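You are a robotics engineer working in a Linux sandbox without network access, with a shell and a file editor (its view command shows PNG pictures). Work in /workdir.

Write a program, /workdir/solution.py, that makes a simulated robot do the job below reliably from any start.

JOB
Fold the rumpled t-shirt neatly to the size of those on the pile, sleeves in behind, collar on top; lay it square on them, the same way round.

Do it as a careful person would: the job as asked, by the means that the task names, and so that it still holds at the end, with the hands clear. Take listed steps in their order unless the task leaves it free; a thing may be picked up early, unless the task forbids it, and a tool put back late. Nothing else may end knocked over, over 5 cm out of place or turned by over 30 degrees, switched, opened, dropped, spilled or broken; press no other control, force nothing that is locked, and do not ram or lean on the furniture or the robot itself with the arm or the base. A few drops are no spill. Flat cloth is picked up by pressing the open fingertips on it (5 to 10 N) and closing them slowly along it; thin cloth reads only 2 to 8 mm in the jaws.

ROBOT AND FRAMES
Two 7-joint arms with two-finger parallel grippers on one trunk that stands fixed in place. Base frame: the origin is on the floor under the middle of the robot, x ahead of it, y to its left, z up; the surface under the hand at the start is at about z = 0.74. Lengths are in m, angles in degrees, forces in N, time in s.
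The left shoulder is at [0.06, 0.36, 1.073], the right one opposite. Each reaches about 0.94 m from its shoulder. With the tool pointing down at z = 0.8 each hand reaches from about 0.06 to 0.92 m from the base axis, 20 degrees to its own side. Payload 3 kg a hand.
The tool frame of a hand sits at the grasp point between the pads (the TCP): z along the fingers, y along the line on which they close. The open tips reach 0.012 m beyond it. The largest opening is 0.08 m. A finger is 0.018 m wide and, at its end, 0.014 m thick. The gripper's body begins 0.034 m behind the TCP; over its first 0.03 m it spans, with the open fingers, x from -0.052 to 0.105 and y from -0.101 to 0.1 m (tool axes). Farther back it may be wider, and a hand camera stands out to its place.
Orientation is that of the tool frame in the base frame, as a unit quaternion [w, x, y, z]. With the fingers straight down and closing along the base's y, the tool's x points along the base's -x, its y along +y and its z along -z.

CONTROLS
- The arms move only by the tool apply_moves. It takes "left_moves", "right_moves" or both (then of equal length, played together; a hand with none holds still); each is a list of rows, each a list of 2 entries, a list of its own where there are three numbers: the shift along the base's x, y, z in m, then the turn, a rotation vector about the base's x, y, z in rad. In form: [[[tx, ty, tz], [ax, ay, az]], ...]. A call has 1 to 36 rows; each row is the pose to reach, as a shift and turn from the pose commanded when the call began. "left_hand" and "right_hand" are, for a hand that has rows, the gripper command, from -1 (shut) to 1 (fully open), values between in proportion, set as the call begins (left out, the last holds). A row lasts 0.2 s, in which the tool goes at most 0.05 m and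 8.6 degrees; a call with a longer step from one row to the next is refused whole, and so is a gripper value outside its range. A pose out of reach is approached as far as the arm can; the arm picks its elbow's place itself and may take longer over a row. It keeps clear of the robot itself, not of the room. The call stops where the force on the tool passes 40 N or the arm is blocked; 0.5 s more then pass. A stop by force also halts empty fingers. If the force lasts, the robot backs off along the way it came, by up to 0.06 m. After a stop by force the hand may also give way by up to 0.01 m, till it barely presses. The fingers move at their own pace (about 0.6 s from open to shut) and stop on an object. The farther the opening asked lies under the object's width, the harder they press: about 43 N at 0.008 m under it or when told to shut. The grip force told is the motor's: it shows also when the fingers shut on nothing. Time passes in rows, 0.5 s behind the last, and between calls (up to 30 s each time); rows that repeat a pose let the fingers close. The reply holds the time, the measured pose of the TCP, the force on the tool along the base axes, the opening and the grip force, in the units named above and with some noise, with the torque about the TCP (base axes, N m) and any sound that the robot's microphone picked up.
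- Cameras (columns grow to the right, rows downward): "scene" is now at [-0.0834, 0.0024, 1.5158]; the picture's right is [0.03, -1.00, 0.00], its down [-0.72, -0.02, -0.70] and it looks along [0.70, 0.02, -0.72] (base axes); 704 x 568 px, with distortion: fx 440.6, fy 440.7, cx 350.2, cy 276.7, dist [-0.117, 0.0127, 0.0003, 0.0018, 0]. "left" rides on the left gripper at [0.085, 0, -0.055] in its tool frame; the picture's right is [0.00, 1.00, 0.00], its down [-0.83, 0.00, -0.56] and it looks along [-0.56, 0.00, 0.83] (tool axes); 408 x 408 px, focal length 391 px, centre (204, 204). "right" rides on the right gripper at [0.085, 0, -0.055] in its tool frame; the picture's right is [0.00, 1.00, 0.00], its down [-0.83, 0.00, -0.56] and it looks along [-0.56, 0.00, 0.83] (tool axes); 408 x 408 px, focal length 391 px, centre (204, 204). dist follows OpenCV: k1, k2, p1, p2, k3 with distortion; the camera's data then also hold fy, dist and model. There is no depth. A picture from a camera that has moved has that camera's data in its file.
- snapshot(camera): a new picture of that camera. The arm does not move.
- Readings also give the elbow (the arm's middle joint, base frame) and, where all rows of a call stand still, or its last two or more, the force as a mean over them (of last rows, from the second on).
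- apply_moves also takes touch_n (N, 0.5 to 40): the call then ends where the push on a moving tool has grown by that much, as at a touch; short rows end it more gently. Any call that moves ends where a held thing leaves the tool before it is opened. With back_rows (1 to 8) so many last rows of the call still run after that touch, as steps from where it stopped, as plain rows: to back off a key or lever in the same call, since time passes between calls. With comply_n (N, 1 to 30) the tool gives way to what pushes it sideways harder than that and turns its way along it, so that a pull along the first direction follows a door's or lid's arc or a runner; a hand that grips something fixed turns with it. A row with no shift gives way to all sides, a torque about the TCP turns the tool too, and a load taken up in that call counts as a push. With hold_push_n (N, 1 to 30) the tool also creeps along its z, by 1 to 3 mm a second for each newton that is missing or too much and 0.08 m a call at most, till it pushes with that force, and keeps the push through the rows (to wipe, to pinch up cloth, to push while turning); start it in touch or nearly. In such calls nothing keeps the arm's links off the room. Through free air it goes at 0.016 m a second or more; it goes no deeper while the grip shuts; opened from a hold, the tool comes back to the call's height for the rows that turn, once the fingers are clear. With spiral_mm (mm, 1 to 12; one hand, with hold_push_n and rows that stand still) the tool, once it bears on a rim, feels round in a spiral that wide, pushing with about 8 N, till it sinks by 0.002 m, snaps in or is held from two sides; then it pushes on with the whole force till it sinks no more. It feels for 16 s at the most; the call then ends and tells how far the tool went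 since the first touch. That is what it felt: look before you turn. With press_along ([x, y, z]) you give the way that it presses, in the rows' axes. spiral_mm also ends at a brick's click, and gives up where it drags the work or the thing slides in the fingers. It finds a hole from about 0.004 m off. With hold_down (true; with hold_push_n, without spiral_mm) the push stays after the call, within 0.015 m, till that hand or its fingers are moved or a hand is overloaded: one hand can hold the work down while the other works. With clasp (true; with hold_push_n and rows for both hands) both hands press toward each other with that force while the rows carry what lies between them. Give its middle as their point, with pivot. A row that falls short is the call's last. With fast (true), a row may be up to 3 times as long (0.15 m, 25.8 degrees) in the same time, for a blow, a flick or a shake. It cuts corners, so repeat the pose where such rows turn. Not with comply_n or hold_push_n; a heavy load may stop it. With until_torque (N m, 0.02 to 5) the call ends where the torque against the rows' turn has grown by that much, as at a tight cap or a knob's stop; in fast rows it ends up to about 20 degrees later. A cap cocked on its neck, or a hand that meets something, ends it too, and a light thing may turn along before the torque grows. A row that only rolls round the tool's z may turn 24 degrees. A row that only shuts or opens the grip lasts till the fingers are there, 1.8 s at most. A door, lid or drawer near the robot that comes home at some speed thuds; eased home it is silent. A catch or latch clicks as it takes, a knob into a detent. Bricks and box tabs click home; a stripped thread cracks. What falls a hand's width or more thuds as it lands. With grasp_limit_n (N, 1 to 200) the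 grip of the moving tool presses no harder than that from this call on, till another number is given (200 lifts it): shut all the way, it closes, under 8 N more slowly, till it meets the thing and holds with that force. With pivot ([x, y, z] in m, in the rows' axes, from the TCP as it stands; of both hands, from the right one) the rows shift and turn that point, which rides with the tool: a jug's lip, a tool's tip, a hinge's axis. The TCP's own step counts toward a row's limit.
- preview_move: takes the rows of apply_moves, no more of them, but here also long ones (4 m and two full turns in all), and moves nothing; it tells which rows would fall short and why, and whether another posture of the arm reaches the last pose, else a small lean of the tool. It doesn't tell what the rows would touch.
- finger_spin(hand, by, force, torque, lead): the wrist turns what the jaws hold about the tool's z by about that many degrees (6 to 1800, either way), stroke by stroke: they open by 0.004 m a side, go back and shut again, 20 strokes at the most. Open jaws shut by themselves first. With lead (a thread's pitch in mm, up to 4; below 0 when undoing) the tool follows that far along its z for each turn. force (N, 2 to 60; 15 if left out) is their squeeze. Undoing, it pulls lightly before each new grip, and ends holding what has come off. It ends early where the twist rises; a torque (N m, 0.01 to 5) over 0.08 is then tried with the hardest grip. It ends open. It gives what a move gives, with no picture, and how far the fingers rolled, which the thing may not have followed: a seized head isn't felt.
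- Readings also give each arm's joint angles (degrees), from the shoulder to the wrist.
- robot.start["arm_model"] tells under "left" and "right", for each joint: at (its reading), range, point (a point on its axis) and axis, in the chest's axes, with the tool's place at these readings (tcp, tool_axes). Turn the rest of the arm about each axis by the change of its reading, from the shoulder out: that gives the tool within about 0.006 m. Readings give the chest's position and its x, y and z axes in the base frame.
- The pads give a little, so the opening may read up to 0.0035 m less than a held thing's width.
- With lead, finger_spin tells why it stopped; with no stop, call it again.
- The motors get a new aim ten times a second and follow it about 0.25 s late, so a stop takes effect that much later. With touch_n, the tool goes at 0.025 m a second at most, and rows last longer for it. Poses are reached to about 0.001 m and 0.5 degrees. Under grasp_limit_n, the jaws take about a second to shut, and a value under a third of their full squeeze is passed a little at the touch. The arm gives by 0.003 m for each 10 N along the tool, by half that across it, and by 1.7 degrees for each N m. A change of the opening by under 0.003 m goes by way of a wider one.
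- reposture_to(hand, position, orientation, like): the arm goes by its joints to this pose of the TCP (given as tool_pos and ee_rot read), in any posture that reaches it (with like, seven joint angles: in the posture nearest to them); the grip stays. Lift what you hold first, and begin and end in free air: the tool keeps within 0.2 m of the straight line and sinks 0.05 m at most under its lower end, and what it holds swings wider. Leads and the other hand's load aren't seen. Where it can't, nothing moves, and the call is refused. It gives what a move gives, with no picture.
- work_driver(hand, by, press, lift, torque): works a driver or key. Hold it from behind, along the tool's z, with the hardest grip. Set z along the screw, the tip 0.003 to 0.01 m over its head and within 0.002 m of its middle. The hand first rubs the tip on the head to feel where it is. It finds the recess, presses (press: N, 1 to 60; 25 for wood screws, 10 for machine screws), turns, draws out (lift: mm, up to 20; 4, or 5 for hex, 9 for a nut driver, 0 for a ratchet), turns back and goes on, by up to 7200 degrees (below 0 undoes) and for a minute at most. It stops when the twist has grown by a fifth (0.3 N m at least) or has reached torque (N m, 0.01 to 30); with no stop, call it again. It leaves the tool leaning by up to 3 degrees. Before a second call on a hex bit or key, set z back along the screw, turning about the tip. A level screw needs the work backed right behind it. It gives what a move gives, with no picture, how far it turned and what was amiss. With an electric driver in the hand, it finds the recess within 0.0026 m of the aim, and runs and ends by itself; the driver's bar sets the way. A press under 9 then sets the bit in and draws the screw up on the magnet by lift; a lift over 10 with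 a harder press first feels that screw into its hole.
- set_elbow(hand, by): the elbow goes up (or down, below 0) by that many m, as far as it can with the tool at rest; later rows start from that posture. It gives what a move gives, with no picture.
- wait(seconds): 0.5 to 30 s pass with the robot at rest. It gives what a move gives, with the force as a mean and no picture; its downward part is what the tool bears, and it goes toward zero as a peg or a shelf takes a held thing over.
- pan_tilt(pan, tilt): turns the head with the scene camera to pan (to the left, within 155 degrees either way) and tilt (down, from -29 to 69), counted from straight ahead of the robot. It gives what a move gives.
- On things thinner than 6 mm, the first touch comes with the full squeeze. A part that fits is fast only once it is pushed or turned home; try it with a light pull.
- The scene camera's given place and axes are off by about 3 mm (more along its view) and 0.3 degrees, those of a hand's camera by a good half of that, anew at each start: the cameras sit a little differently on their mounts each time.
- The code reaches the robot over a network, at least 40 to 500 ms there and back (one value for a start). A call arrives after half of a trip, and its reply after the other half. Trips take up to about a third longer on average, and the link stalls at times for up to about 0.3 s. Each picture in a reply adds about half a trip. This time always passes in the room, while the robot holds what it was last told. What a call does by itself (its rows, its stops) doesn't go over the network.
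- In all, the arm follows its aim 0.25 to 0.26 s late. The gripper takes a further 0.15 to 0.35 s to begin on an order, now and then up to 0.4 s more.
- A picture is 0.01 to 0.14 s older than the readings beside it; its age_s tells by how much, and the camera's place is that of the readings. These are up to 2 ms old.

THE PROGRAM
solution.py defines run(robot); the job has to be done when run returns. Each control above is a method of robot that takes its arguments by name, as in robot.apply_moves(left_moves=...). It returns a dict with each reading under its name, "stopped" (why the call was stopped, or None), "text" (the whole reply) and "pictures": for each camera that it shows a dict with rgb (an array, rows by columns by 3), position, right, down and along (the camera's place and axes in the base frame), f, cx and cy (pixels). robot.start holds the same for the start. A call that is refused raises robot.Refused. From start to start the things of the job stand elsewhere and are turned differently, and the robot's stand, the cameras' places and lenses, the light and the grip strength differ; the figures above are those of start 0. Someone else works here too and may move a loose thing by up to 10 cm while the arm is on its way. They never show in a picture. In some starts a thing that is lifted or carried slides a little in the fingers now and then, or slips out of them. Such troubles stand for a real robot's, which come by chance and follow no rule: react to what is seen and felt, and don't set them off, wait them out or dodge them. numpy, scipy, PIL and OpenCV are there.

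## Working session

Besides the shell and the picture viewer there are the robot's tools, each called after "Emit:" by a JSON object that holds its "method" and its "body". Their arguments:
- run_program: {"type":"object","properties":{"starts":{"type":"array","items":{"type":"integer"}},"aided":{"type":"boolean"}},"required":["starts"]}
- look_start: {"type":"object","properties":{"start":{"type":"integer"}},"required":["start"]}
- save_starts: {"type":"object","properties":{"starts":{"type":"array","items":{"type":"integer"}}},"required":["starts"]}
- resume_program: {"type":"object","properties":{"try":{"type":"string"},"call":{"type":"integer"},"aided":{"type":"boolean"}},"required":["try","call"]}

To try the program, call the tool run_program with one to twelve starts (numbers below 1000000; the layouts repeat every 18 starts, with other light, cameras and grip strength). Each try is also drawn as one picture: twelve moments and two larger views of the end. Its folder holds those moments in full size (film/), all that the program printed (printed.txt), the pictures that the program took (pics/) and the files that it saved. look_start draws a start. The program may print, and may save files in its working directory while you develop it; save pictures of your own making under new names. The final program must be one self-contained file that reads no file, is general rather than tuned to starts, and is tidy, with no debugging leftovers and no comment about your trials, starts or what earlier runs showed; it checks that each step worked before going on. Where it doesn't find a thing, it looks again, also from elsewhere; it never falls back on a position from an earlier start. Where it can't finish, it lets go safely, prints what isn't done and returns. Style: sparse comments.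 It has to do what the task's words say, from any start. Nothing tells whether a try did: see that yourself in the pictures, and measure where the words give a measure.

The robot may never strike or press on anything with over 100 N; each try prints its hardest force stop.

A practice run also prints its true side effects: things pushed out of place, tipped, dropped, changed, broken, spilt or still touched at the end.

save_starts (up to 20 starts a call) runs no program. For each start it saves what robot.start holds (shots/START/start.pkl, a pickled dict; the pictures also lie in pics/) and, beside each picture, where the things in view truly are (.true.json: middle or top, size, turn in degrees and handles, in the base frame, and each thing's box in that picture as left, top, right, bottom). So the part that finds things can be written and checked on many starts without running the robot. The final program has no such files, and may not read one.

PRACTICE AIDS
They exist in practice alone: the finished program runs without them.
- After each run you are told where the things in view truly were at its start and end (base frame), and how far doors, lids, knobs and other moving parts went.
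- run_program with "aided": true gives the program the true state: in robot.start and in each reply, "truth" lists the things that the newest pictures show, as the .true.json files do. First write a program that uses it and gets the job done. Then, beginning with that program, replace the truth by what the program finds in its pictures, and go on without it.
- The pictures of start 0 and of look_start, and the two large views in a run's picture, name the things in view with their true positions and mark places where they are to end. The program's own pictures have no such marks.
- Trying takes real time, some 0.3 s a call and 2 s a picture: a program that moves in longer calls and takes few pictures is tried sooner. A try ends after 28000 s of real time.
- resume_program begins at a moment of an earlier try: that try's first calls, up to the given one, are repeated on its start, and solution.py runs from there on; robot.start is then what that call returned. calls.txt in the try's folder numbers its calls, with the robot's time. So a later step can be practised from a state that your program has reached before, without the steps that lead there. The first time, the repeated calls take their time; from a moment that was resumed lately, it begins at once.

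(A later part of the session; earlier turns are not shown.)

View /tmp/m.png

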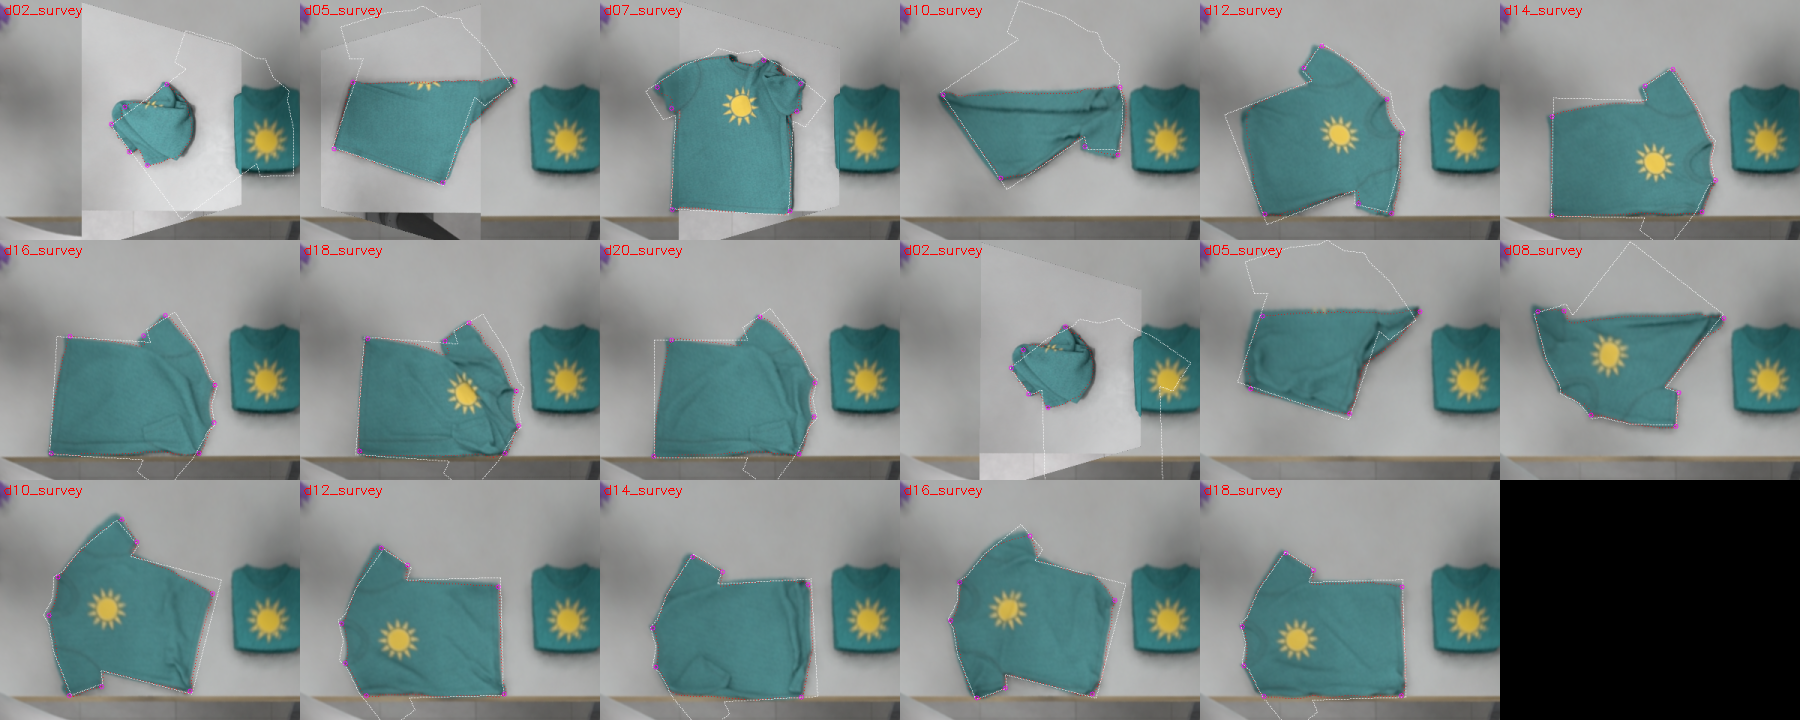

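```bash
cd /workdir; ls; cat dev/build.sh; wc -l dev/p*.py solution.py; cat dev/p1_core.py
```

```text
__pycache__
dev
dev_018
dev_020
dev_023
dev_026
dev_027
dev_029
pics
runs
shots
solution.py
start0
#!/bin/bash
cd /workdir; cat dev/p1_core.py dev/p2_arms.py dev/p3_job.py dev/p9_debug.py "$@" > solution.py; python3 -m py_compile solution.py
   369 dev/p1_core.py
   249 dev/p2_arms.py
   732 dev/p3_job.py
    80 dev/p9_debug.py
  1430 solution.py
  2860 total
"""Spread a rumpled t-shirt, fold it to the size of the pile and lay it on the pile.

Points and directions on the table are complex numbers x + iy in the base frame.
"""
import contextlib
import functools
import itertools

import cv2
import numpy as np
from scipy import ndimage
from scipy.spatial import cKDTree
from scipy.spatial.transform import Rotation

HANDS = ("left", "right")
SIDE = {"left": 1, "right": -1}
OTHER = {"left": "right", "right": "left"}
SHOULDER = {h: np.array([0.06, 0.36 * SIDE[h], 1.073]) for h in HANDS}
TABLE_Z = 0.742
TIP = 0.012
ARM_SPAN = 0.705

CELL = 0.002
ORIGIN = 0.15 - 0.85j
RAYS = 12
GRID = ORIGIN + CELL * (np.arange(500)[:, None] + 1j * np.arange(950))


class Trouble(Exception):
    """A step did not work; the job goes on from a fresh look."""


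class Unseen(Trouble):
    """A thing was not found in the pictures."""


class Spent(Exception):
    """There is no time left to begin anew."""


def unit(z):
    return z / (np.abs(z) + 1e-12)


def dot(a, b):
    return (a * np.conj(b)).real


def xyz(p, z):
    return np.array([p.real, p.imag, z])


def flat(p):
    return complex(p[0], p[1])


def pairs(z):
    return np.stack([np.real(z), np.imag(z)], -1)


def heading(z):
    return float(np.degrees(np.angle(z)))


def toward(degrees):
    return np.exp(1j * np.radians(degrees))


# ---------------------------------------------------------------- pictures

def project(cam, points):
    """Pixel columns and rows of base-frame points, and their depth."""
    p = points - cam["position"]
    depth = p @ cam["along"]
    x, y = (p @ cam[axis] / np.maximum(depth, 1e-3) for axis in ("right", "down"))
    k1, k2, p1, p2, k3 = cam.get("dist", np.zeros(5))
    r = np.minimum(x * x + y * y, 2.0)
    s = 1 + k1 * r + k2 * r ** 2 + k3 * r ** 3
    u = cam["f"] * (x * s + 2 * p1 * x * y + p2 * (r + 2 * x * x)) + cam["cx"]
    v = cam.get("fy", cam["f"]) * (y * s + p1 * (r + 2 * y * y) + 2 * p2 * x * y) + cam["cy"]
    return u, v, depth


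def grey_balance(rgb):
    """Channel gains that make the room's grey surfaces neutral."""
    p = rgb.reshape(-1, 3)[::7].astype(np.float32)
    top = p.max(1)
    p = p[(top > 60) & (top < 245) & (top - p.min(1) < 0.25 * top)]
    return 1 / np.median(p / p.mean(1, keepdims=True), 0) if len(p) > 500 else np.ones(3)


def colours(rgb):
    """Where the shirts' teal and their print's yellow show."""
    r, g, b = np.moveaxis(rgb + 2, -1, 0)
    teal = (g - r > 0.15 * (g + r)) & (np.abs(g - b) < 0.1 * (g + b)) & (g - r > 8)
    yellow = (g - b > 0.15 * (g + b)) & (r > 0.6 * g) & (g > 0.65 * r) & (g > 45)
    return teal, yellow


def sample(cam, points):
    """The picture's colours at a grid of points, and which of them it shows."""
    u, v, _ = project(cam, points)
    u, v = u.astype(np.float32), v.astype(np.float32)
    return cv2.remap(cam["rgb"], u, v, cv2.INTER_LINEAR), cv2.remap(cam["usable"], u, v, cv2.INTER_NEAREST) > 0


class View:
    """A picture laid on the level plane at height z, as maps over GRID."""

    def __init__(self, cam, z=TABLE_Z + 0.004):
        self.cam = cam
        self.rgb, self.seen = sample(cam, np.dstack([GRID.real, GRID.imag, np.full(GRID.shape, z)]))
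        teal, yellow = colours(self.rgb)
        self.teal = teal & self.seen
        self.print = set_in(yellow & self.seen, self.teal)
        self.cloth = solid(self.teal | self.print)

    def suns(self):
        """(middle, area) of each print that shows whole or nearly."""
        parts = [b & self.print for b in blobs(grow(self.print, 0.006), 0.005)]
        return [(GRID[part].mean(), area(part)) for part in parts]

    def rays(self, sun):
        """A number whose angle turns RAYS times as fast as the print does."""
        z = GRID[self.print] - sun
        return np.sum(unit(z[np.abs(z) < 0.07]) ** RAYS)


def set_in(spots, ground):
    """Those spots whose rim lies largely on the ground."""
    count, labels = cv2.connectedComponents(spots.astype(np.uint8))
    rim = cv2.dilate(labels.astype(np.float32), np.ones((11, 11))).astype(int) * ~spots
    share = np.bincount(rim[ground], minlength=count) / np.maximum(np.bincount(rim.ravel(), minlength=count), 1)
    return spots & (share > 0.35)[labels]


def disc(radius):
    n = 2 * int(round(radius / CELL)) + 1
    return cv2.getStructuringElement(cv2.MORPH_ELLIPSE, (n, n))


def grow(mask, by):
    op = cv2.dilate if by > 0 else cv2.erode
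    return op(mask.astype(np.uint8), disc(abs(by))) > 0


def solid(mask):
    """The mask without specks, cracks and holes."""
    mask = cv2.morphologyEx(mask.astype(np.uint8), cv2.MORPH_CLOSE, disc(0.002))
    rims, _ = cv2.findContours(mask, cv2.RETR_EXTERNAL, cv2.CHAIN_APPROX_SIMPLE)
    cv2.drawContours(mask, rims, -1, 1, -1)
    return cv2.morphologyEx(mask, cv2.MORPH_OPEN, disc(0.002)) > 0


def blobs(mask, least):
    """Connected parts of at least that area, the largest first."""
    _, labels, stats, _ = cv2.connectedComponentsWithStats(mask.astype(np.uint8))
    sizes = stats[1:, cv2.CC_STAT_AREA] * CELL ** 2
    return [labels == i + 1 for i in np.argsort(-sizes) if sizes[i] >= least]


def area(mask):
    return np.count_nonzero(mask) * CELL ** 2


def cells(points):
    c = (np.asarray(points) - ORIGIN) / CELL
    return (np.clip(np.round(c.real).astype(int), 0, GRID.shape[0] - 1),
            np.clip(np.round(c.imag).astype(int), 0, GRID.shape[1] - 1))


def paint(polygon):
    mask = np.zeros(GRID.shape, np.uint8)
    corners = np.round(pairs((polygon - ORIGIN) / CELL)[:, ::-1] * 8).astype(np.int32)
    return cv2.fillPoly(mask, [corners], 1, shift=3) > 0


def overlap(a, b):
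    return np.count_nonzero(a & b) / max(np.count_nonzero(a | b), 1)


class Outline:
    """A closed line, evenly sampled anticlockwise, with outward normals."""
    STEP = 0.004

    def __init__(self, polygon):
        if np.sum((np.conj(polygon) * np.roll(polygon, -1)).imag) < 0:
            polygon = polygon[::-1]
        ring = np.append(polygon, polygon[0])
        s = np.append(0, np.cumsum(np.abs(np.diff(ring))))
        self.points = np.interp(np.arange(0, s[-1], self.STEP), s, ring)
        self.normals = -1j * unit(np.roll(self.points, -2) - np.roll(self.points, 2))

    @classmethod
    def of(cls, mask):
        rims, _ = cv2.findContours(mask.astype(np.uint8), cv2.RETR_EXTERNAL, cv2.CHAIN_APPROX_NONE)
        rim = max(rims, key=len)[:, 0].astype(float)
        rim = ndimage.gaussian_filter1d(rim, 1.0, axis=0, mode="wrap")
        return cls(ORIGIN + CELL * (rim[:, 1] + 1j * rim[:, 0]))

    def corners(self, least=40):
        """(point, inward direction, degrees that the line turns) for each convex corner."""
        back = unit(np.roll(self.points, 7) - self.points)
        ahead = unit(np.roll(self.points, -7) - self.points)
        turn = np.degrees(np.angle(ahead / -back))
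        peaks = (turn >= least) & (turn == ndimage.maximum_filter1d(turn, 11, mode="wrap"))
        return [(self.points[i], unit(back[i] + ahead[i]), turn[i]) for i in np.flatnonzero(peaks)]


# ---------------------------------------------------------------- the shirt's cut

# From the middle of the hem: real part toward the collar, imaginary part to one side.
CUT = {"hem": 0.157j, "armpit": 0.25 + 0.157j, "cuff": 0.237 + 0.19j, "sleeve": 0.31 + 0.241j,
       "shoulder": 0.385 + 0.14j, "yoke": 0.417 + 0.07j, "neck": 0.435 + 0.053j}
NAPE = 0.423
LENGTH = CUT["neck"].real
CHEST = 0.29


def mirrored(z, side):
    return z if side > 0 else np.conj(z)


class Shape:
    """The shirt's outline in its own axes, lying flat or with parts folded in."""

    def __init__(self, points):
        self.points, self.line = points, Outline(points)
        self.centre = self.line.points.mean()
        self.tree = cKDTree(np.hstack([pairs(self.line.points), 0.03 * pairs(self.line.normals)]))

    def folded(self, outward, at):
        kept = []
        for a, b in zip(self.points, np.roll(self.points, -1)):
            da, db = dot(a, outward) - at, dot(b, outward) - at
            if da <= 0:
                kept.append(a)
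            if da * db < 0:
                kept.append(a + (b - a) * da / (da - db))
        return Shape(np.array(kept))

    def sides_in(self, half_width, sides=(1, -1)):
        return functools.reduce(lambda shape, side: shape.folded(1j * side, half_width), sides, self)


FLAT = Shape(np.array([*CUT.values(), NAPE, *np.conj(list(CUT.values()))[::-1]]))
BODY_PANEL = FLAT.sides_in(CUT["hem"].imag)
SLEEVES = {side: FLAT.folded(-1j * side, -CUT["hem"].imag - 0.001) for side in (1, -1)}
FOLDED = FLAT.sides_in(0.09).folded(-1, -LENGTH / 2)


class Layout:
    """A shape set on the table so that it explains as much as it can of an outline."""

    def __init__(self, mask, shape=FLAT, roughly=None):
        self.mask, self.shape, self.line = mask, shape, Outline.of(mask)
        fits = [self.refine(*guess) for guess in self.guesses(roughly)]
        self.score, self.origin, self.axis = max(fits, key=lambda f: f[0])
        self.match = overlap(mask, paint(self.place(shape.points)))
        self.corners = self.line.corners()

    def place(self, z):
        return self.origin + self.axis * z

    def local(self, z):
        return (z - self.origin) / self.axis

    def guesses(self, roughly):
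        p, n = self.line.points[::2], self.line.normals[::2]
        q, m = self.shape.line.points[::2] - self.shape.centre, self.shape.line.normals[::2]
        centre, found = p.mean(), []
        for axis in toward(np.arange(0, 360, 6)):
            if roughly is None or dot(axis, roughly) > 0.75:
                i, j = np.nonzero(dot(n[:, None], m * axis) > 0.98)
                votes = (p[i] - q[j] * axis - centre) / 0.01
                hist = np.histogram2d(votes.real, votes.imag, 61, [[-30.5, 30.5]] * 2)[0]
                hist = ndimage.gaussian_filter(hist, 0.9)
                a, b = np.unravel_index(hist.argmax(), hist.shape)
                found.append((hist.max(), centre + 0.01 * complex(a - 30, b - 30) - self.shape.centre * axis, axis))
        return [f[1:] for f in sorted(found, key=lambda f: -f[0])[:24]]

    def matches(self, origin, axis):
        z = (self.line.points[::2] - origin) / axis
        gap, j = self.shape.tree.query(np.hstack([pairs(z), 0.03 * pairs(self.line.normals[::2] / axis)]))
        return z, self.shape.line.points[j], self.shape.line.normals[j], gap

    def refine(self, origin, axis):
        centre = self.shape.centre
        for width in (0.025, 0.02, 0.015, 0.012, 0.01, 0.01):
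            z, q, m, gap = self.matches(origin, axis)
            w = np.exp(-0.5 * (gap / width) ** 2)
            rows = np.stack([m.real, m.imag, dot(1j * (q - centre), m)], 1)
            step = np.linalg.solve(rows.T @ (rows * w[:, None]) + np.diag([0.5, 0.5, 0.02]), rows.T @ (w * dot(z - q, m)))
            origin += axis * (complex(step[0], step[1]) - 1j * centre * step[2])
            axis *= np.exp(1j * step[2])
        ring = pairs(self.shape.points).astype(np.float32)
        beyond = np.array([cv2.pointPolygonTest(ring, (c.real, c.imag), True) for c in z]) < -0.02
        return 2 * Outline.STEP * (w.sum() - 0.5 * beyond.sum()), origin, axis

    def corner(self, name, side, within=0.03):
        """The outline's corner at that point of the pattern, if it shows."""
        z, points = mirrored(CUT[name], side), FLAT.points
        i = int(np.argmin(np.abs(points - z)))
        inward = self.axis * unit(unit(points[i - 1] - z) + unit(points[(i + 1) % len(points)] - z))
        near = [c[0] for c in self.corners if abs(c[0] - self.place(z)) < within and dot(c[1], inward) > 0.75]
        return min(near, key=lambda c: abs(c - self.place(z)), default=None)

    def nearest(self, z):
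        return self.line.points[np.argmin(np.abs(self.line.points - self.place(z)))]

    def shows(self, a, b):
        """The share of a line in the shirt's axes along which the cloth ends."""
        return np.mean([abs(self.nearest(z) - self.place(z)) < 0.02 for z in np.linspace(a, b, 20)])

    def misfit(self):
        """How far the outline and the shape's lie apart, but for their worst twentieth."""
        gaps = np.abs(self.line.points[:, None] - self.place(self.shape.line.points))
        return max(np.percentile(gaps.min(axis), 95) for axis in (0, 1))

    def rim(self, z, outward):
        """Where the cloth ends, going from a point in a direction, both in the shirt's axes."""
        ray = self.place(z + outward * np.arange(0, 0.5, 0.001))
        return ray[max(np.argmin(self.mask[cells(ray)]) - 1, 0)]

    def covers(self, shape):
        region = paint(self.place(shape.points))
        return area(region & grow(self.mask, 0.006)) / max(area(region), CELL ** 2)

    def excess(self, by=0.012):
        return area(self.mask & ~grow(paint(self.place(self.shape.points)), by))


class Box:
    """The rectangle round a folded shirt; its axis points from the fold to the collar."""

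    def __init__(self, layout):
        own = layout.matches(layout.origin, layout.axis)[3] < 0.025
        points, normals = layout.line.points[::2][own], layout.line.normals[::2][own]
        self.axis = layout.axis
        for least in (0.6, 0.8):
            turn = (normals / self.axis) ** 4
            self.axis *= np.exp(0.25j * np.angle(turn[turn.real > least].sum()))
        z, n = points / self.axis, normals / self.axis
        edges = z.imag[n.imag < -0.9], z.imag[n.imag > 0.9], z.real[n.real < -0.9]
        if min(map(len, edges)) < 3:
            raise Trouble("an edge of the folded shirt does not show")
        right, left, fold = map(np.median, edges)
        self.fold = self.axis * complex(fold, (left + right) / 2)
        self.width, self.length = left - right, z.real.max() - fold

    @property
    def centre(self):
        return self.fold + self.axis * self.length / 2

    def corners(self, margin):
        a, b = self.length / 2 + margin, self.width / 2 + margin
        return self.centre + self.axis * np.array([a + 1j * b, -a + 1j * b, -a - 1j * b, a - 1j * b])


def folded_shirt(view):
    """The layout and the print's middle of the neatest folded shirt that lies print up."""
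    fits = []
    for (sun, _), blob in itertools.product(view.suns(), blobs(view.cloth, 0.02)):
        if blob[cells(sun)]:
            layouts = [Layout(blob & (np.abs(GRID - sun) < 0.22), FOLDED, 1j ** k) for k in range(4)]
            fits += [(f, sun) for f in layouts if f.score > 0.25 and abs(f.place(CHEST) - sun) < 0.04]
    if not fits:
        raise Unseen("the pile was not found")
    return max(fits, key=lambda f: f[0].score - 5 * abs(f[0].place(CHEST) - f[1]))
```

```bash
cd /workdir; cat dev/p2_arms.py
```

```text
# ---------------------------------------------------------------- arms

DOWN = Rotation.from_quat([0, 1, 0, 0])
BODY = np.array([[x, y, z] for x in np.linspace(-0.052, 0.105, 9) for y in np.linspace(-0.101, 0.101, 11)
                 for z in (-0.034, -0.064, -0.1)])
CAMERA = np.array([0.085, 0, -0.055])
SIGHT = np.array([-0.454, 0, 0.891])


class Pose:
    """A hand's place, the heading that its camera faces, and the fingers' lean from straight down (degrees)."""

    def __init__(self, p, z, yaw, lean=0j):
        self.p, self.z, self.yaw, self.lean = complex(p), float(z), float(yaw), complex(lean)

    def but(self, **changes):
        return Pose(**{**vars(self), **changes})

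    def blend(self, other, s):
        return Pose(**{k: v + s * (getattr(other, k) - v) for k, v in vars(self).items()})

    @property
    def position(self):
        return xyz(self.p, self.z)

    @property
    def rotation(self):
        return tilt(self.lean) * Rotation.from_euler("z", self.yaw, degrees=True) * DOWN

    def body(self):
        return self.position + self.rotation.apply(BODY)

    def wrist(self):
        return self.position + self.rotation.apply([0, 0, -0.2])

    def clears_table(self):
        return self.body()[:, 2].min() > TABLE_Z + 0.012


def tilt(lean):
    return Rotation.from_rotvec(xyz(-1j * lean, 0), degrees=True)


def wrist_yaw(hand, yaw):
    """The same heading, counted within the turn that this wrist can make."""
    middle = -70 * SIDE[hand]
    return (yaw - middle + 180) % 360 - 180 + middle


def span(hand, pose):
    """How far the wrist has to be from the shoulder."""
    fingers = tilt(pose.lean).apply([0, 0, -1])
    v = pose.position - 0.207 * fingers - SHOULDER[hand]
    along = v @ fingers
    return float(np.hypot(along, np.linalg.norm(v - along * fingers) - 0.088))


def leaning(hand, pose, margin=0.015):
    """The pose with as much more lean away from the shoulder as the reach asks and the table allows."""
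    away, best = unit(pose.p - flat(SHOULDER[hand])), pose
    for more in range(3, 66, 3):
        trial = pose.but(lean=pose.lean + more * away)
        if span(hand, best) <= ARM_SPAN - margin or not trial.clears_table():
            break
        best = trial
    return best


def feasible(stop):
    """Whether the hands reach these poses and leave each other room."""
    if any(span(hand, pose) > ARM_SPAN for hand, pose in stop.items()):
        return False
    if len(stop) == 1:
        return True
    a, b = stop.values()
    return np.linalg.norm(a.wrist() - b.wrist()) > 0.22 and cKDTree(a.body()).query(b.body())[0].min() > 0.025


def spaced(stop):
    """The stop with one wrist leaned away from the other as far as they need."""
    if len(stop) == 2:
        for more, (hand, pose) in itertools.product(range(0, 36, 4), stop.items()):
            trial = {**stop, hand: pose.but(lean=pose.lean + more * unit(flat(stop[OTHER[hand]].wrist() - pose.wrist())))}
            if trial[hand].clears_table() and feasible(trial):
                return trial
    return stop


def splayed(stop):
    """The stop with the wrists leaned a little farther apart, where they can be."""
    centre = np.mean([pose.p for pose in stop.values()])
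    trials = {h: pose.but(lean=pose.lean + 4 * unit(centre - pose.p)) for h, pose in stop.items()}
    return {h: trial if trial.clears_table() and feasible({h: trial}) else stop[h] for h, trial in trials.items()}


def above(poses, height):
    return spaced({h: leaning(h, p.but(z=p.z + height), 0) for h, p in poses.items()})


def apart(poses):
    """The poses with each hand far enough to its own side for the arms to rise past each other."""
    lack = max(0.3 - (poses["left"].p - poses["right"].p).imag, 0) if len(poses) == 2 else 0
    return above({h: p.but(p=p.p + 0.5j * SIDE[h] * lack) for h, p in poses.items()}, 0)


def approach(poses):
    return [apart(above(poses, 0.12)), above(poses, 0.1)]


def level(centre, z, width, lean=8, across=1j):
    """Both hands on one line, their cameras outward."""
    return spaced({h: leaning(h, Pose(centre + SIDE[h] * across * width / 2, z, heading(across / 1j) - 90 * SIDE[h],
                                      -lean * SIDE[h] * across)) for h in HANDS})


class Arms:
    def __init__(self, robot):
        self.robot, self.now = robot, robot.start
        self.gains = {name: grey_balance(cam["rgb"]) for name, cam in robot.start["pictures"].items()}
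        self.postures = {h: np.array(self.now[h + "_joint angles"], float) for h in HANDS}
        self.shut, self.rested = set(), set()

    def call(self, name, **args):
        try:
            reply = getattr(self.robot, name)(**args)
        except self.robot.Refused as why:
            raise Trouble(f"{name} was refused: {why}")
        if "left_tool_pos" in reply:
            self.now = reply
        return reply

    def position(self, hand):
        return np.array(self.now[hand + "_tool_pos"], float)

    def rotation(self, hand):
        return Rotation.from_quat(np.roll(self.now[hand + "_ee_rot"], -1))

    def pose(self, hand):
        rotation, position = self.rotation(hand), self.position(hand)
        fingers = rotation.apply([0, 0, 1])
        lean = unit(flat(fingers)) * np.degrees(np.arccos(np.clip(-fingers[2], -1, 1)))
        yaw = heading(flat((tilt(lean).inv() * rotation).apply([-1, 0, 0])))
        return Pose(flat(position), position[2], wrist_yaw(hand, yaw), lean)

    def width(self, hand):
        return self.now[hand + "_grip_width"]

    def holds(self, hand):
        return hand in self.shut and self.width(hand) > 0.0005

    def push(self, hand):
        return self.now[hand + "_wrist_force"][2]

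    def picture(self, name):
        cam = dict(self.call("snapshot", camera=name)["pictures"][name])
        gain = self.gains.setdefault(name, grey_balance(cam["rgb"]))
        cam["rgb"] = cv2.GaussianBlur((cam["rgb"] * gain).astype(np.float32), (0, 0), 0.6)
        usable = np.ones(cam["rgb"].shape[:2], np.uint8)
        if name in HANDS:
            usable[int(0.72 * len(usable)):] = 0
        for hand in HANDS:
            if hand != name:
                self.blot_out(hand, cam, usable)
        cam["usable"] = usable
        return cam

    def blot_out(self, hand, cam, usable):
        """Mark where this arm may hide the table in a picture."""
        tcp, rotation = self.position(hand), self.rotation(hand)
        joints = [SHOULDER[hand] - [0, 0, 0.3], SHOULDER[hand], np.array(self.now[hand + "_elbow"]),
                  tcp + rotation.apply([0, 0, -0.21]), tcp + rotation.apply([0, 0, -0.13])]
        balls = [(a + s * (b - a), 0.085) for a, b in zip(joints, joints[1:]) for s in np.linspace(0, 1, 10)]
        balls += [(tcp + rotation.apply([0, y, -0.065]), 0.04) for y in np.linspace(-0.08, 0.08, 5)]
        balls += [(tcp + rotation.apply(CAMERA), 0.025), (tcp + rotation.apply([0, 0, -0.015]), 0.022)]
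        for centre, radius in balls:
            u, v, depth = project(cam, centre)
            if depth > 0.15 and depth > 0.6 * np.linalg.norm(centre - cam["position"]):
                cv2.circle(usable, (int(u), int(v)), int(cam["f"] * radius / depth), 0, -1)

    def rows(self, route, step):
        """Short steps through a list of stops, each a pose for every hand that moves."""
        here, rows = {h: self.pose(h) for h in route[0]}, []
        for stop in route:
            count = max(max(np.linalg.norm(stop[h].position - here[h].position) / step,
                            np.hypot(stop[h].yaw - here[h].yaw, abs(stop[h].lean - here[h].lean)) / 7.8) for h in here)
            count = max(1, int(np.ceil(count)))
            rows += [{h: here[h].blend(stop[h], (k + 1) / count) for h in here} for k in range(count)]
            here = stop
        return rows

    def shifts(self, rows):
        return {h + "_moves": [[(row[h].position - self.position(h)).tolist(),
                                (row[h].rotation * self.rotation(h).inv()).as_rotvec().tolist()] for row in rows]
                for h in rows[0]}

    def grips(self, opening):
        for hand, width in opening.items():
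            (self.shut.add if width == 0 else self.shut.discard)(hand)
        return {h + "_hand": width / 0.04 - 1 for h, width in opening.items()}

    def gap(self, stop):
        return max(np.linalg.norm(pose.position - self.position(h)) for h, pose in stop.items())

    def move(self, *route, step=0.045, opening=None, slack=0.015, **options):
        """Go through the stops; raise Trouble on a lost hold, a blow or a pose not reached."""
        rows, grips = self.rows(route, step), self.grips(opening or {})
        held = [h for h in HANDS if self.holds(h)]
        while rows:
            part = rows[:33]
            reply = self.call("apply_moves", **self.shifts(part), **grips, **options)
            if not all(self.holds(h) for h in held):
                raise Trouble("the cloth slipped out of a hand")
            if reply["stopped"] and "touch_n" in options:
                return False
            # A row that falls a little short ends the call; the rest of the way follows in the next.
            gaps = [self.gap(row) for row in part]
            last = len(part) - 1 if gaps[-1] <= slack else int(np.argmin(gaps))
            if gaps[-1] > slack and (reply["stopped"] or gaps[last] > 0.025 or last in (0, len(rows) - 1)):
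                raise Trouble(f"a move ended {gaps[-1]:.3f} m short ({reply['stopped'] or 'out of reach'})")
            rest = [splayed(row) if "other arm" in reply["text"] else row for row in rows[last + 1:]]
            rows = rest and self.rows(rest, 0.048)
        return True

    def can(self, *route):
        rows = self.rows(route, 0.1)
        rows = rows[::-1][::len(rows) // 36 + 1][::-1]
        return "fall short" not in self.call("preview_move", **self.shifts(rows))["text"]

    def reposture(self, hand, pose):
        """Go to a pose by the joints, in the posture nearest to the arm's first."""
        self.call("reposture_to", hand=hand, position=pose.position.tolist(),
                  orientation=np.roll(pose.rotation.as_quat(), 1).tolist(), like=self.postures[hand].tolist())

    def unwind(self, hand):
        """Return to the arm's first resting posture if it has wandered off."""
        angles = np.array(self.now[hand + "_joint angles"], float)
        if hand not in self.rested:
            self.rested.add(hand)
            self.postures[hand] = angles
        note("posture", hand, np.round(angles - self.postures[hand]).tolist())
        if np.abs(angles - self.postures[hand]).max() > 35:
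            with contextlib.suppress(Trouble):
                self.reposture(hand, self.pose(hand))

    def stand(self, hands, rows, opening=None, **options):
        still = {h + "_moves": [[[0, 0, 0], [0, 0, 0]]] * rows for h in hands}
        return self.call("apply_moves", **still, **self.grips(opening or {}), **options)
```

```bash
cd /workdir; sed -n 1,370p dev/p3_job.py
```

```text
# ---------------------------------------------------------------- the work place

JAWS = 0.042
HANG_Z = TABLE_Z + 0.53
NEAREST_X = 0.36
LAST_START = 1300
TIME_LIMIT = 1900


class Bench:
    """What the cameras tell of the table, and the hands' basic moves on it."""

    def __init__(self, robot):
        self.arms = Arms(robot)
        self.pile, self.home, self.shirt = None, None, None
        self.edge, self.middle, self.scene_error = 0.3, 0.0, 0j
        self.searches, self.troubles = 0, 0

    def look_elsewhere(self):
        self.searches += 1
        with contextlib.suppress(Trouble):
            self.park()
            for hand in HANDS:
                self.stand_aside(hand)
        with contextlib.suppress(Trouble):
            self.arms.call("pan_tilt", pan=(0, -25, 25)[self.searches % 3], tilt=46)

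    def find_room(self):
        """Find the pile, the table's front edge and the free strip beside the pile."""
        cam = self.arms.picture("scene")
        layout, _ = folded_shirt(View(cam, TABLE_Z + 0.03))
        centre = layout.place(FOLDED.centre)
        view = View(cam)
        r, g, b = np.moveaxis(view.rgb + 2, -1, 0)
        wood = view.seen & (r - b > 0.1 * (r + b)) & (r > g) & ~grow(view.cloth, 0.01) & (GRID.real < centre.real)
        share = wood[:, np.abs(GRID[0].imag - centre.imag - 0.3) < 0.2].mean(1)
        if share.max() < 0.3:
            raise Unseen("the table's edge was not found")
        self.edge = GRID[np.flatnonzero(share > 0.5 * share.max())[-1], 0].real
        self.middle = centre.imag + 0.38
        self.park()
        self.measure_pile(centre)

    def look_down(self, hand, point, z, slant):
        """A close picture from the hand's camera, from straight above or at a slant."""
        yaw = -90 * SIDE[hand]
        pose = Pose(0, 0, yaw, (slant - 27) * toward(yaw))
        tcp = xyz(point, z) - pose.rotation.apply(CAMERA + 0.42 * SIGHT)
        self.arms.move({hand: leaning(hand, pose.but(p=flat(tcp), z=tcp[2]))}, slack=0.08)
        return self.arms.picture(hand)

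    def top_view(self, point):
        """A view from above on the level of the print near this point, and that level."""
        hand = min(HANDS, key=lambda h: abs(point - flat(SHOULDER[h])))
        z, suns, slopes = TABLE_Z + 0.04, [], []
        for slant in (27, 0):
            cam = self.look_down(hand, point, z, slant)
            near = [sun for sun, _ in View(cam, z).suns() if abs(sun - point) < 0.16]
            if not near:
                raise Unseen("no print shows on the pile")
            suns.append(min(near, key=lambda sun: abs(sun - point)))
            slopes.append((flat(cam["position"]) - suns[-1]) / (cam["position"][2] - z))
        peek(self, "top", hand)
        z += dot(suns[0] - suns[1], slopes[1] - slopes[0]) / abs(slopes[1] - slopes[0]) ** 2
        if not TABLE_Z < z < TABLE_Z + 0.15:
            raise Unseen("the two views of the pile do not agree")
        return View(cam, z), z

    def measure_pile(self, point):
        view, z = self.top_view(point)
        if self.pile and z > self.pile_z + 0.008:
            raise Unseen("something lies on the pile")
        layout, sun = folded_shirt(view)
        self.pile, self.pile_z, self.sun = Box(layout), z, sun
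        self.sun_area, self.rays = area(view.print & layout.mask), view.rays(sun)
        if self.home is None:
            self.middle = self.pile.corners(0).imag.max() + 0.28
        self.park()
        self.arms.call("pan_tilt", pan=heading(complex(self.edge + 0.3, self.middle - 0.12)), tilt=46)
        self.scene_error = 0j
        self.scene_error = self.pile_shift(self.arms.picture("scene")) or 0j
        note("pile", self.pile_z, self.pile.centre, heading(self.pile.axis), self.pile.width, self.pile.length, self.sun, self.sun_area, self.scene_error, self.edge, self.middle, abs(self.rays), heading(self.rays) / 12)

    @property
    def near_line(self):
        """Where a shirt drawn toward the robot ends: on the table, and with its far side in reach."""
        farthest = np.sqrt(max(0.8 ** 2 - (abs(self.middle) + 0.17) ** 2, 0)) - 0.29
        return max(min(max(self.edge + 0.03, NEAREST_X + 0.05), farthest), self.edge + 0.02, NEAREST_X + 0.01)

    def pile_shift(self, cam):
        """How far the scene camera sees the pile's print from where it was measured; None if it is hidden."""
        view = View({**cam, "usable": np.ones_like(cam["usable"])}, self.pile_z)
        shifts = [sun - self.sun - self.scene_error for sun, size in view.suns() if size > 0.7 * self.sun_area]
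        return min((shift for shift in shifts if abs(shift) < 0.125), key=abs, default=None)

    def pile_mask(self, cam):
        """Where the pile stands or hides the table from this camera."""
        corners, eye = self.pile.corners(0.012), flat(cam["position"])
        shadow = eye + (corners - eye) * (cam["position"][2] - TABLE_Z) / (cam["position"][2] - self.pile_z)
        hull = cv2.convexHull(pairs(np.append(corners, shadow)).astype(np.float32))[:, 0]
        return paint(hull[:, 0] + 1j * hull[:, 1])

    def parked(self, hand):
        return leaning(hand, Pose(complex(self.edge + 0.24, self.middle + 0.26 * SIDE[hand]), 1.14, -90 * SIDE[hand]))

    def park(self):
        arms = self.arms
        raised = apart({h: arms.pose(h).but(z=max(arms.pose(h).z, TABLE_Z + 0.12)) for h in HANDS})
        try:
            arms.move(raised, {h: self.parked(h) for h in HANDS}, opening=dict.fromkeys(HANDS, JAWS), slack=0.05)
        except Trouble:
            if min(arms.pose(h).z for h in HANDS) < TABLE_Z + 0.09:
                raise
            for hand in sorted(HANDS, key=lambda h: arms.gap({h: self.parked(h)})):
                arms.reposture(hand, self.parked(hand))
        for hand in HANDS:
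            arms.unwind(hand)

    def stand_aside(self, hand):
        y = max(self.middle + 0.42, 0.5) if hand == "left" else min(self.middle - 0.45, -0.56)
        self.arms.move({hand: Pose(complex(0.48, y), 1.14, -90 * SIDE[hand])}, opening={hand: JAWS}, slack=0.05)

    def survey(self, cameras=("scene", *HANDS)):
        """The shirt's footprint: what no camera shows as bare table."""
        views = [View(self.arms.picture(name)) for name in cameras]
        cloth = np.any([v.cloth for v in views], 0)
        for name, v in zip(cameras, views):
            cloth &= ~v.seen | grow(v.cloth, 0.006 if name == "scene" else 0.002)
        self.views, self.cloth = views, cloth
        beside = (GRID.real > self.edge - 0.04) & (np.abs(GRID.imag - self.middle) < 0.48) & ~self.pile_mask(views[0].cam)
        parts = blobs(grow(grow(cloth & beside, -0.004), 0.004), 0.015)
        if not parts:
            raise Unseen("the shirt was not found")
        self.shirt = cloth & beside & grow(parts[0], 0.006)
        self.print = max((v.print & self.shirt for v in views), key=area)
        return self.shirt

    def clears_pile(self, pose, margin=0.001):
        body = np.vstack([pose.body(), pose.position + pose.rotation.apply([[0, y, TIP] for y in (-0.04, 0, 0.04)])])
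        z = (body[:, 0] + 1j * body[:, 1] - self.pile.centre) / self.pile.axis
        over = (np.abs(z.real) < self.pile.length / 2 + 0.015) & (np.abs(z.imag) < self.pile.width / 2 + 0.015)
        return not np.any(over & (body[:, 2] < self.pile_z + margin))

    def pinch_poses(self, hand, point, closing, play):
        """(cost, pose) for the ways in which this hand can set both fingertips round a point."""
        found = []
        for off, flip, lean in itertools.product(np.arange(-play, play + 1, 15), (0, 180), (0, 7, 14, -10, -20, -30)):
            yaw = wrist_yaw(hand, heading(closing) + 90 + off + flip)
            pose = Pose(point, TABLE_Z + TIP, yaw, lean * toward(yaw))
            twist = abs(yaw - heading(point - flat(SHOULDER[hand])) + 45 * SIDE[hand])
            if twist < 150 and span(hand, pose.but(z=pose.z + 0.03)) < ARM_SPAN and self.clears_pile(pose):
                found.append((abs(off) / 20 + abs(lean) / 30 + max(0, twist - 60) / 90, pose))
        return sorted(found, key=lambda f: f[0])[:24]

    def pinch_plans(self, spots, play=30, cost=0.0, **facts):
        """Ways to pinch {hand: (point, closing direction)}, each with its cost and poses."""
        lack = {hand: max(max(self.edge + 0.01, NEAREST_X - 0.03) - point.real, 0) for hand, (point, _) in spots.items()}
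        if max(lack.values()) > 0.016:
            return []
        cost += 150 * sum(lack.values())
        choices = itertools.product(*[self.pinch_poses(hand, point + lack[hand], closing, play)
                                      for hand, (point, closing) in spots.items()])
        return [dict(facts, cost=cost + sum(f[0] for f in choice), poses=dict(zip(spots, [f[1] for f in choice])))
                for choice in choices]

    def pair_plans(self, a, b, closing=None, play=30, cost=0.0, **facts):
        """Ways to pinch two points, one with each hand; by default the jaws close across the line between them."""
        closing = closing or 1j * (a - b)
        return [plan for left, right in ((a, b), (b, a)) if unit(left - right).imag > -0.35
                for plan in self.pinch_plans({"left": (left, closing), "right": (right, closing)}, play,
                                             cost + 1 - unit(left - right).imag, **facts)]

    def best_plan(self, plans, then=lambda poses: []):
        """The cheapest plan that the arms can follow, with the stops that come after the pinch."""
        routes = ((plan, [plan["poses"], *then(plan["poses"])]) for plan in sorted(plans, key=lambda plan: plan["cost"])
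                  if feasible(plan["poses"]))
        for plan, route in itertools.islice((r for r in routes if all(map(feasible, r[1]))), 10 + 10 * self.troubles):
            if self.arms.can(*approach(plan["poses"]), *route):
                return plan
            note("preview refused", [(h, p.p, p.yaw, p.lean) for h, p in plan["poses"].items()])
        return None

    def drift(self, hand, point):
        """How far the cloth round a point lies from where the survey had it."""
        view = View(self.arms.picture(hand))
        window = view.seen & (np.abs(GRID - point) < 0.06) & ~self.pile_mask(view.cam)
        rows, cols = np.nonzero(window)
        if area(window) < 0.002:
            return 0j
        misses = {complex(a, b): np.mean(view.cloth[window] != self.cloth[np.clip(rows - a, 0, len(GRID) - 1), cols - b])
                  for a in range(-10, 11) for b in range(-10, 11)}
        best = min(misses, key=lambda s: misses[s] + 0.0004 * abs(s) ** 2)
        note("drift", hand, best * CELL, round(misses[best], 3), round(misses[0j], 3))
        if misses[best] > 0.2:
            raise Trouble("the cloth is not where it was seen")
        return best * CELL

    def hover(self, poses, opening=JAWS):
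        """Bring the open hands over the cloth; gives the poses as their own cameras correct them."""
        if len(poses) == 1 and not self.arms.shut:
            self.stand_aside(OTHER[next(iter(poses))])
        self.arms.move(*approach(poses), opening=dict.fromkeys(poses, opening), slack=0.03)
        return {h: p.but(p=p.p + self.drift(h, p.p)) if p.z < self.pile_z else p for h, p in poses.items()}

    def touch(self, poses, press):
        """Set the open fingertips on the cloth and press."""
        arms = self.arms
        arms.move(*[{h: p.but(z=p.z + gap) for h, p in poses.items()} for gap in (0.04, 0.013)], step=0.035)
        for _ in range(6):
            arms.stand(poses, 6, hold_push_n=press)
            if all(arms.push(h) > 0.42 * press for h in poses):
                return
        raise Trouble("the fingertips met nothing")

    def pinch(self, poses, opening=JAWS, presses=(6, 9, 9), least=0.0005, inward=None):
        """Pinch the cloth, again and farther in where a hand gets too little; gives the hands' poses."""
        arms, todo, centre = self.arms, self.hover(poses, opening), GRID[self.shirt].mean()
        for again, press in enumerate(presses):
            if again:
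                note("REPINCH", list(todo), [arms.pose(h).z for h in todo], [1000 * arms.width(h) for h in todo])
                arms.move({h: arms.pose(h).but(z=arms.pose(h).z + 0.025) for h in todo}, opening=dict.fromkeys(todo, opening))
            self.touch(todo, press)
            for _ in range(3):
                if not arms.stand(todo, 5, dict.fromkeys(todo, 0), hold_push_n=press)["stopped"]:
                    break
            todo = {h: p.but(p=p.p + 0.007 * (inward or unit(centre - p.p))) for h, p in todo.items() if arms.width(h) <= least}
            if not todo:
                break
        if not all(arms.holds(h) for h in poses):
            raise Trouble("the fingers shut on nothing")
        return {h: arms.pose(h) for h in poses}

    def let_go(self, hands, sweep=0j, opening=JAWS):
        """Open, brush the held edge down in the direction of sweep, and rise."""
        arms = self.arms
        arms.stand(hands, 2, dict.fromkeys(hands, opening))
        swept = above({h: arms.pose(h).but(p=arms.pose(h).p + sweep) for h in hands}, 0)
        arms.move(swept, above(swept, 0.07), step=0.02, slack=0.05)

    def push_pile(self, shift, lean, gap):
        """Slide the pile sideways as a whole, with the right hand's open fingertips low against its side."""
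        arms, way = self.arms, unit(shift)
        side = self.pile.centre - way * (self.pile.width / 2 + 0.015)
        low = Pose(side - gap * way, TABLE_Z + TIP + 0.003, wrist_yaw("right", heading(-way)), lean * way)
        self.park()
        self.stand_aside("left")
        arms.move({"right": leaning("right", low.but(z=low.z + 0.15))}, {"right": low.but(z=low.z + 0.07)},
                  opening={"right": 0.08})
        arms.move({"right": low}, step=0.01, touch_n=6)
        if arms.pose("right").z < low.z + 0.004:
            peek(self, "push0", "scene")
            arms.move({"right": low.but(p=side + shift)}, step=0.01, touch_n=15)
            peek(self, "push1", "scene", "right")
        end = arms.pose("right")
        done = max(dot(end.p - side, way), 0)
        note("pushed", shift, done)
        self.shift_pile(done * way)
        back = end.but(p=end.p - min(done, gap) * way, z=end.z + 0.003)
        arms.move({"right": back}, {"right": back.but(z=back.z + 0.12)}, step=0.02)
        if done < 0.005:
            raise Trouble("the pile could not be pushed")

    def shift_pile(self, shift):
        self.pile.fold += shift
        self.sun += shift

    def bring_pile(self, shift):
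        """Move the pile to where both hands reach it, and note where it belongs."""
        self.home = self.home or self.pile.centre
        self.push_pile(shift, 0, 0.015)
        self.measure_pile(self.pile.centre)

    def return_pile(self):
        """Push the pile back to its place; the fingers lean, to pass under whatever lies on top."""
        with contextlib.suppress(Trouble):
            while self.home and (self.pile.centre - self.home).imag > 0.012:
                self.push_pile(self.home - self.pile.centre, 28, 0.04)
            self.home = None


# ---------------------------------------------------------------- spreading

class Spreader(Bench):
    """Hangs the shirt from ever better points until it lies flat, print up."""
    passes, run_of_passes, run_of_shakes = 0, 0, 0

    def trail(self, hand):
        """Hang the shirt from one hand and trail it out across the free strip."""
        side, x = SIDE[hand], self.edge + 0.16
        first, last = (max(self.middle, 0) + y for y in (-0.26, 0.26)) if side > 0 else (self.middle + 0.2, self.middle - 0.22)
        start, yaw = self.arms.pose(hand), -90 * side
        route = [start.but(z=max(start.z, TABLE_Z + 0.2)), Pose(complex(x, first), HANG_Z + 0.05, yaw),
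                 Pose(complex(x, first + 0.04 * side), HANG_Z - 0.08, yaw), Pose(complex(x, last), TABLE_Z + 0.12, yaw)]
        self.arms.move(*[{hand: leaning(hand, p)} for p in route], slack=0.06)

    def take_corner(self):
        centre, plans = GRID[self.shirt].mean(), []
        for (point, inward, turn), hand in itertools.product(Outline.of(self.shirt).corners(25), HANDS):
            cost = 3.3 * ((hand == "right") - min(turn, 90) / 45 - abs(point - centre) / 0.05)
            # Where a shake led nowhere, the hands change ends.
            cost += 40 * SIDE[hand] * (point - centre).imag * (self.run_of_shakes % 2)
            plans += self.pinch_plans({hand: (point + 0.02 * inward, inward)}, 75, cost)[:3]
        plan = self.best_plan(plans)
        if not plan:
            raise Trouble("no corner of the shirt is in reach")
        self.pinch(plan["poses"])
        return next(iter(plan["poses"]))

    def take_tip(self, hand):
        """Pinch the end of the shirt that trails farthest from the other hand."""
        self.arms.move({hand: self.parked(hand)}, slack=0.05)
        held, plans = self.arms.pose(OTHER[hand]).p, []
        for point, inward, turn in Outline.of(self.survey(("scene", hand))).corners(35):
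            if abs(point - held) > 0.27:
                cost = -100 * abs(point - held) - 0.05 * min(turn, 90)
                plans += self.pinch_plans({hand: (point + 0.018 * inward, 1j * (held - point))}, 75, cost)
        plan = self.best_plan(plans)
        if not plan:
            raise Trouble("the trailing tip is out of reach")
        draw(self, "tip", [plan["poses"][hand].p])
        self.pinch(plan["poses"])

    def hang(self, taut, top):
        """Lift what both hands hold and pull it taut; gives how far they are apart."""
        arms = self.arms
        now = {h: arms.pose(h) for h in HANDS}
        between = now["left"].p - now["right"].p
        centre, width, across = now["right"].p + between / 2, abs(between) - 0.015, unit(between)
        spot, low = complex(max(self.edge + 0.08, NEAREST_X + 0.05), self.middle), TABLE_Z + 0.14
        route = [{h: leaning(h, p.but(p=p.p - 0.007 * SIDE[h] * across, z=low)) for h, p in now.items()}]
        route += [level(centre + s * (spot - centre), low + s * (top - low), width, across=across * (1j / across) ** s)
                  for s in (0.33, 0.67, 1)]
        arms.move(*route, slack=0.04)
        reached = arms.move(level(spot, top, taut), step=0.008, touch_n=2.0, slack=0.05)
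        peek(self, "hang")
        note("hang", taut, abs(arms.pose("left").p - arms.pose("right").p), reached)
        return abs(arms.pose("left").p - arms.pose("right").p) - (0 if reached else 0.006)

    def hanging(self):
        """How far the shirt hangs down from the hands, and whether its print faces the robot."""
        x, y, top = (self.arms.position("left") + self.arms.position("right")) / 2
        ys, zs = np.meshgrid(y + np.arange(-0.2, 0.2, CELL), np.arange(top, TABLE_Z, -CELL))
        rgb, seen = sample(self.arms.picture("scene"), np.dstack([np.full_like(ys, x), ys, zs]))
        teal, yellow = colours(rgb)
        parts = blobs(solid(teal & seen), 0.01)
        if not parts:
            return LENGTH, True
        shown = set_in(yellow, teal) & (np.abs(ys - y) < 0.16) & (top - zs < 0.36)
        note("hanging", CELL * np.flatnonzero(parts[0].any(1))[-1], area(shown))
        return CELL * np.flatnonzero(parts[0].any(1))[-1], area(shown) > 0.001

    def farthest(self, width, z, wanted):
        """The point of the strip, up to the wanted x, to which both hands can take an edge at this height."""
        for x in np.arange(wanted, NEAREST_X + 0.25, -0.01):
            if feasible(level(complex(x + 0.02, self.middle), z, width)):
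                break
        return complex(x, self.middle)

    def lay_away(self, width, depth):
        """Draw the hanging shirt out away from the robot; the side that faced the robot ends up on top."""
        off_pile = 1j * max(width / 2 - 0.24, 0)
        near = complex(NEAREST_X, self.middle) + off_pile
        far = self.farthest(width, TABLE_Z + 0.03, max(depth, 0.25) + max(NEAREST_X + 0.04, self.edge + 0.02)) + off_pile
        touch = TABLE_Z + max(depth + 0.01 - np.clip(self.edge - NEAREST_X, 0, 0.05), 0.2)
        note("lay_away", far, depth)
        self.arms.move(level(near, self.arms.pose("left").z, width), level(near, touch, width),
                       level(far - 0.08, TABLE_Z + 0.07, width, 0), level(far, TABLE_Z + 0.022, width, 0),
                       step=0.04, slack=0.04)
```

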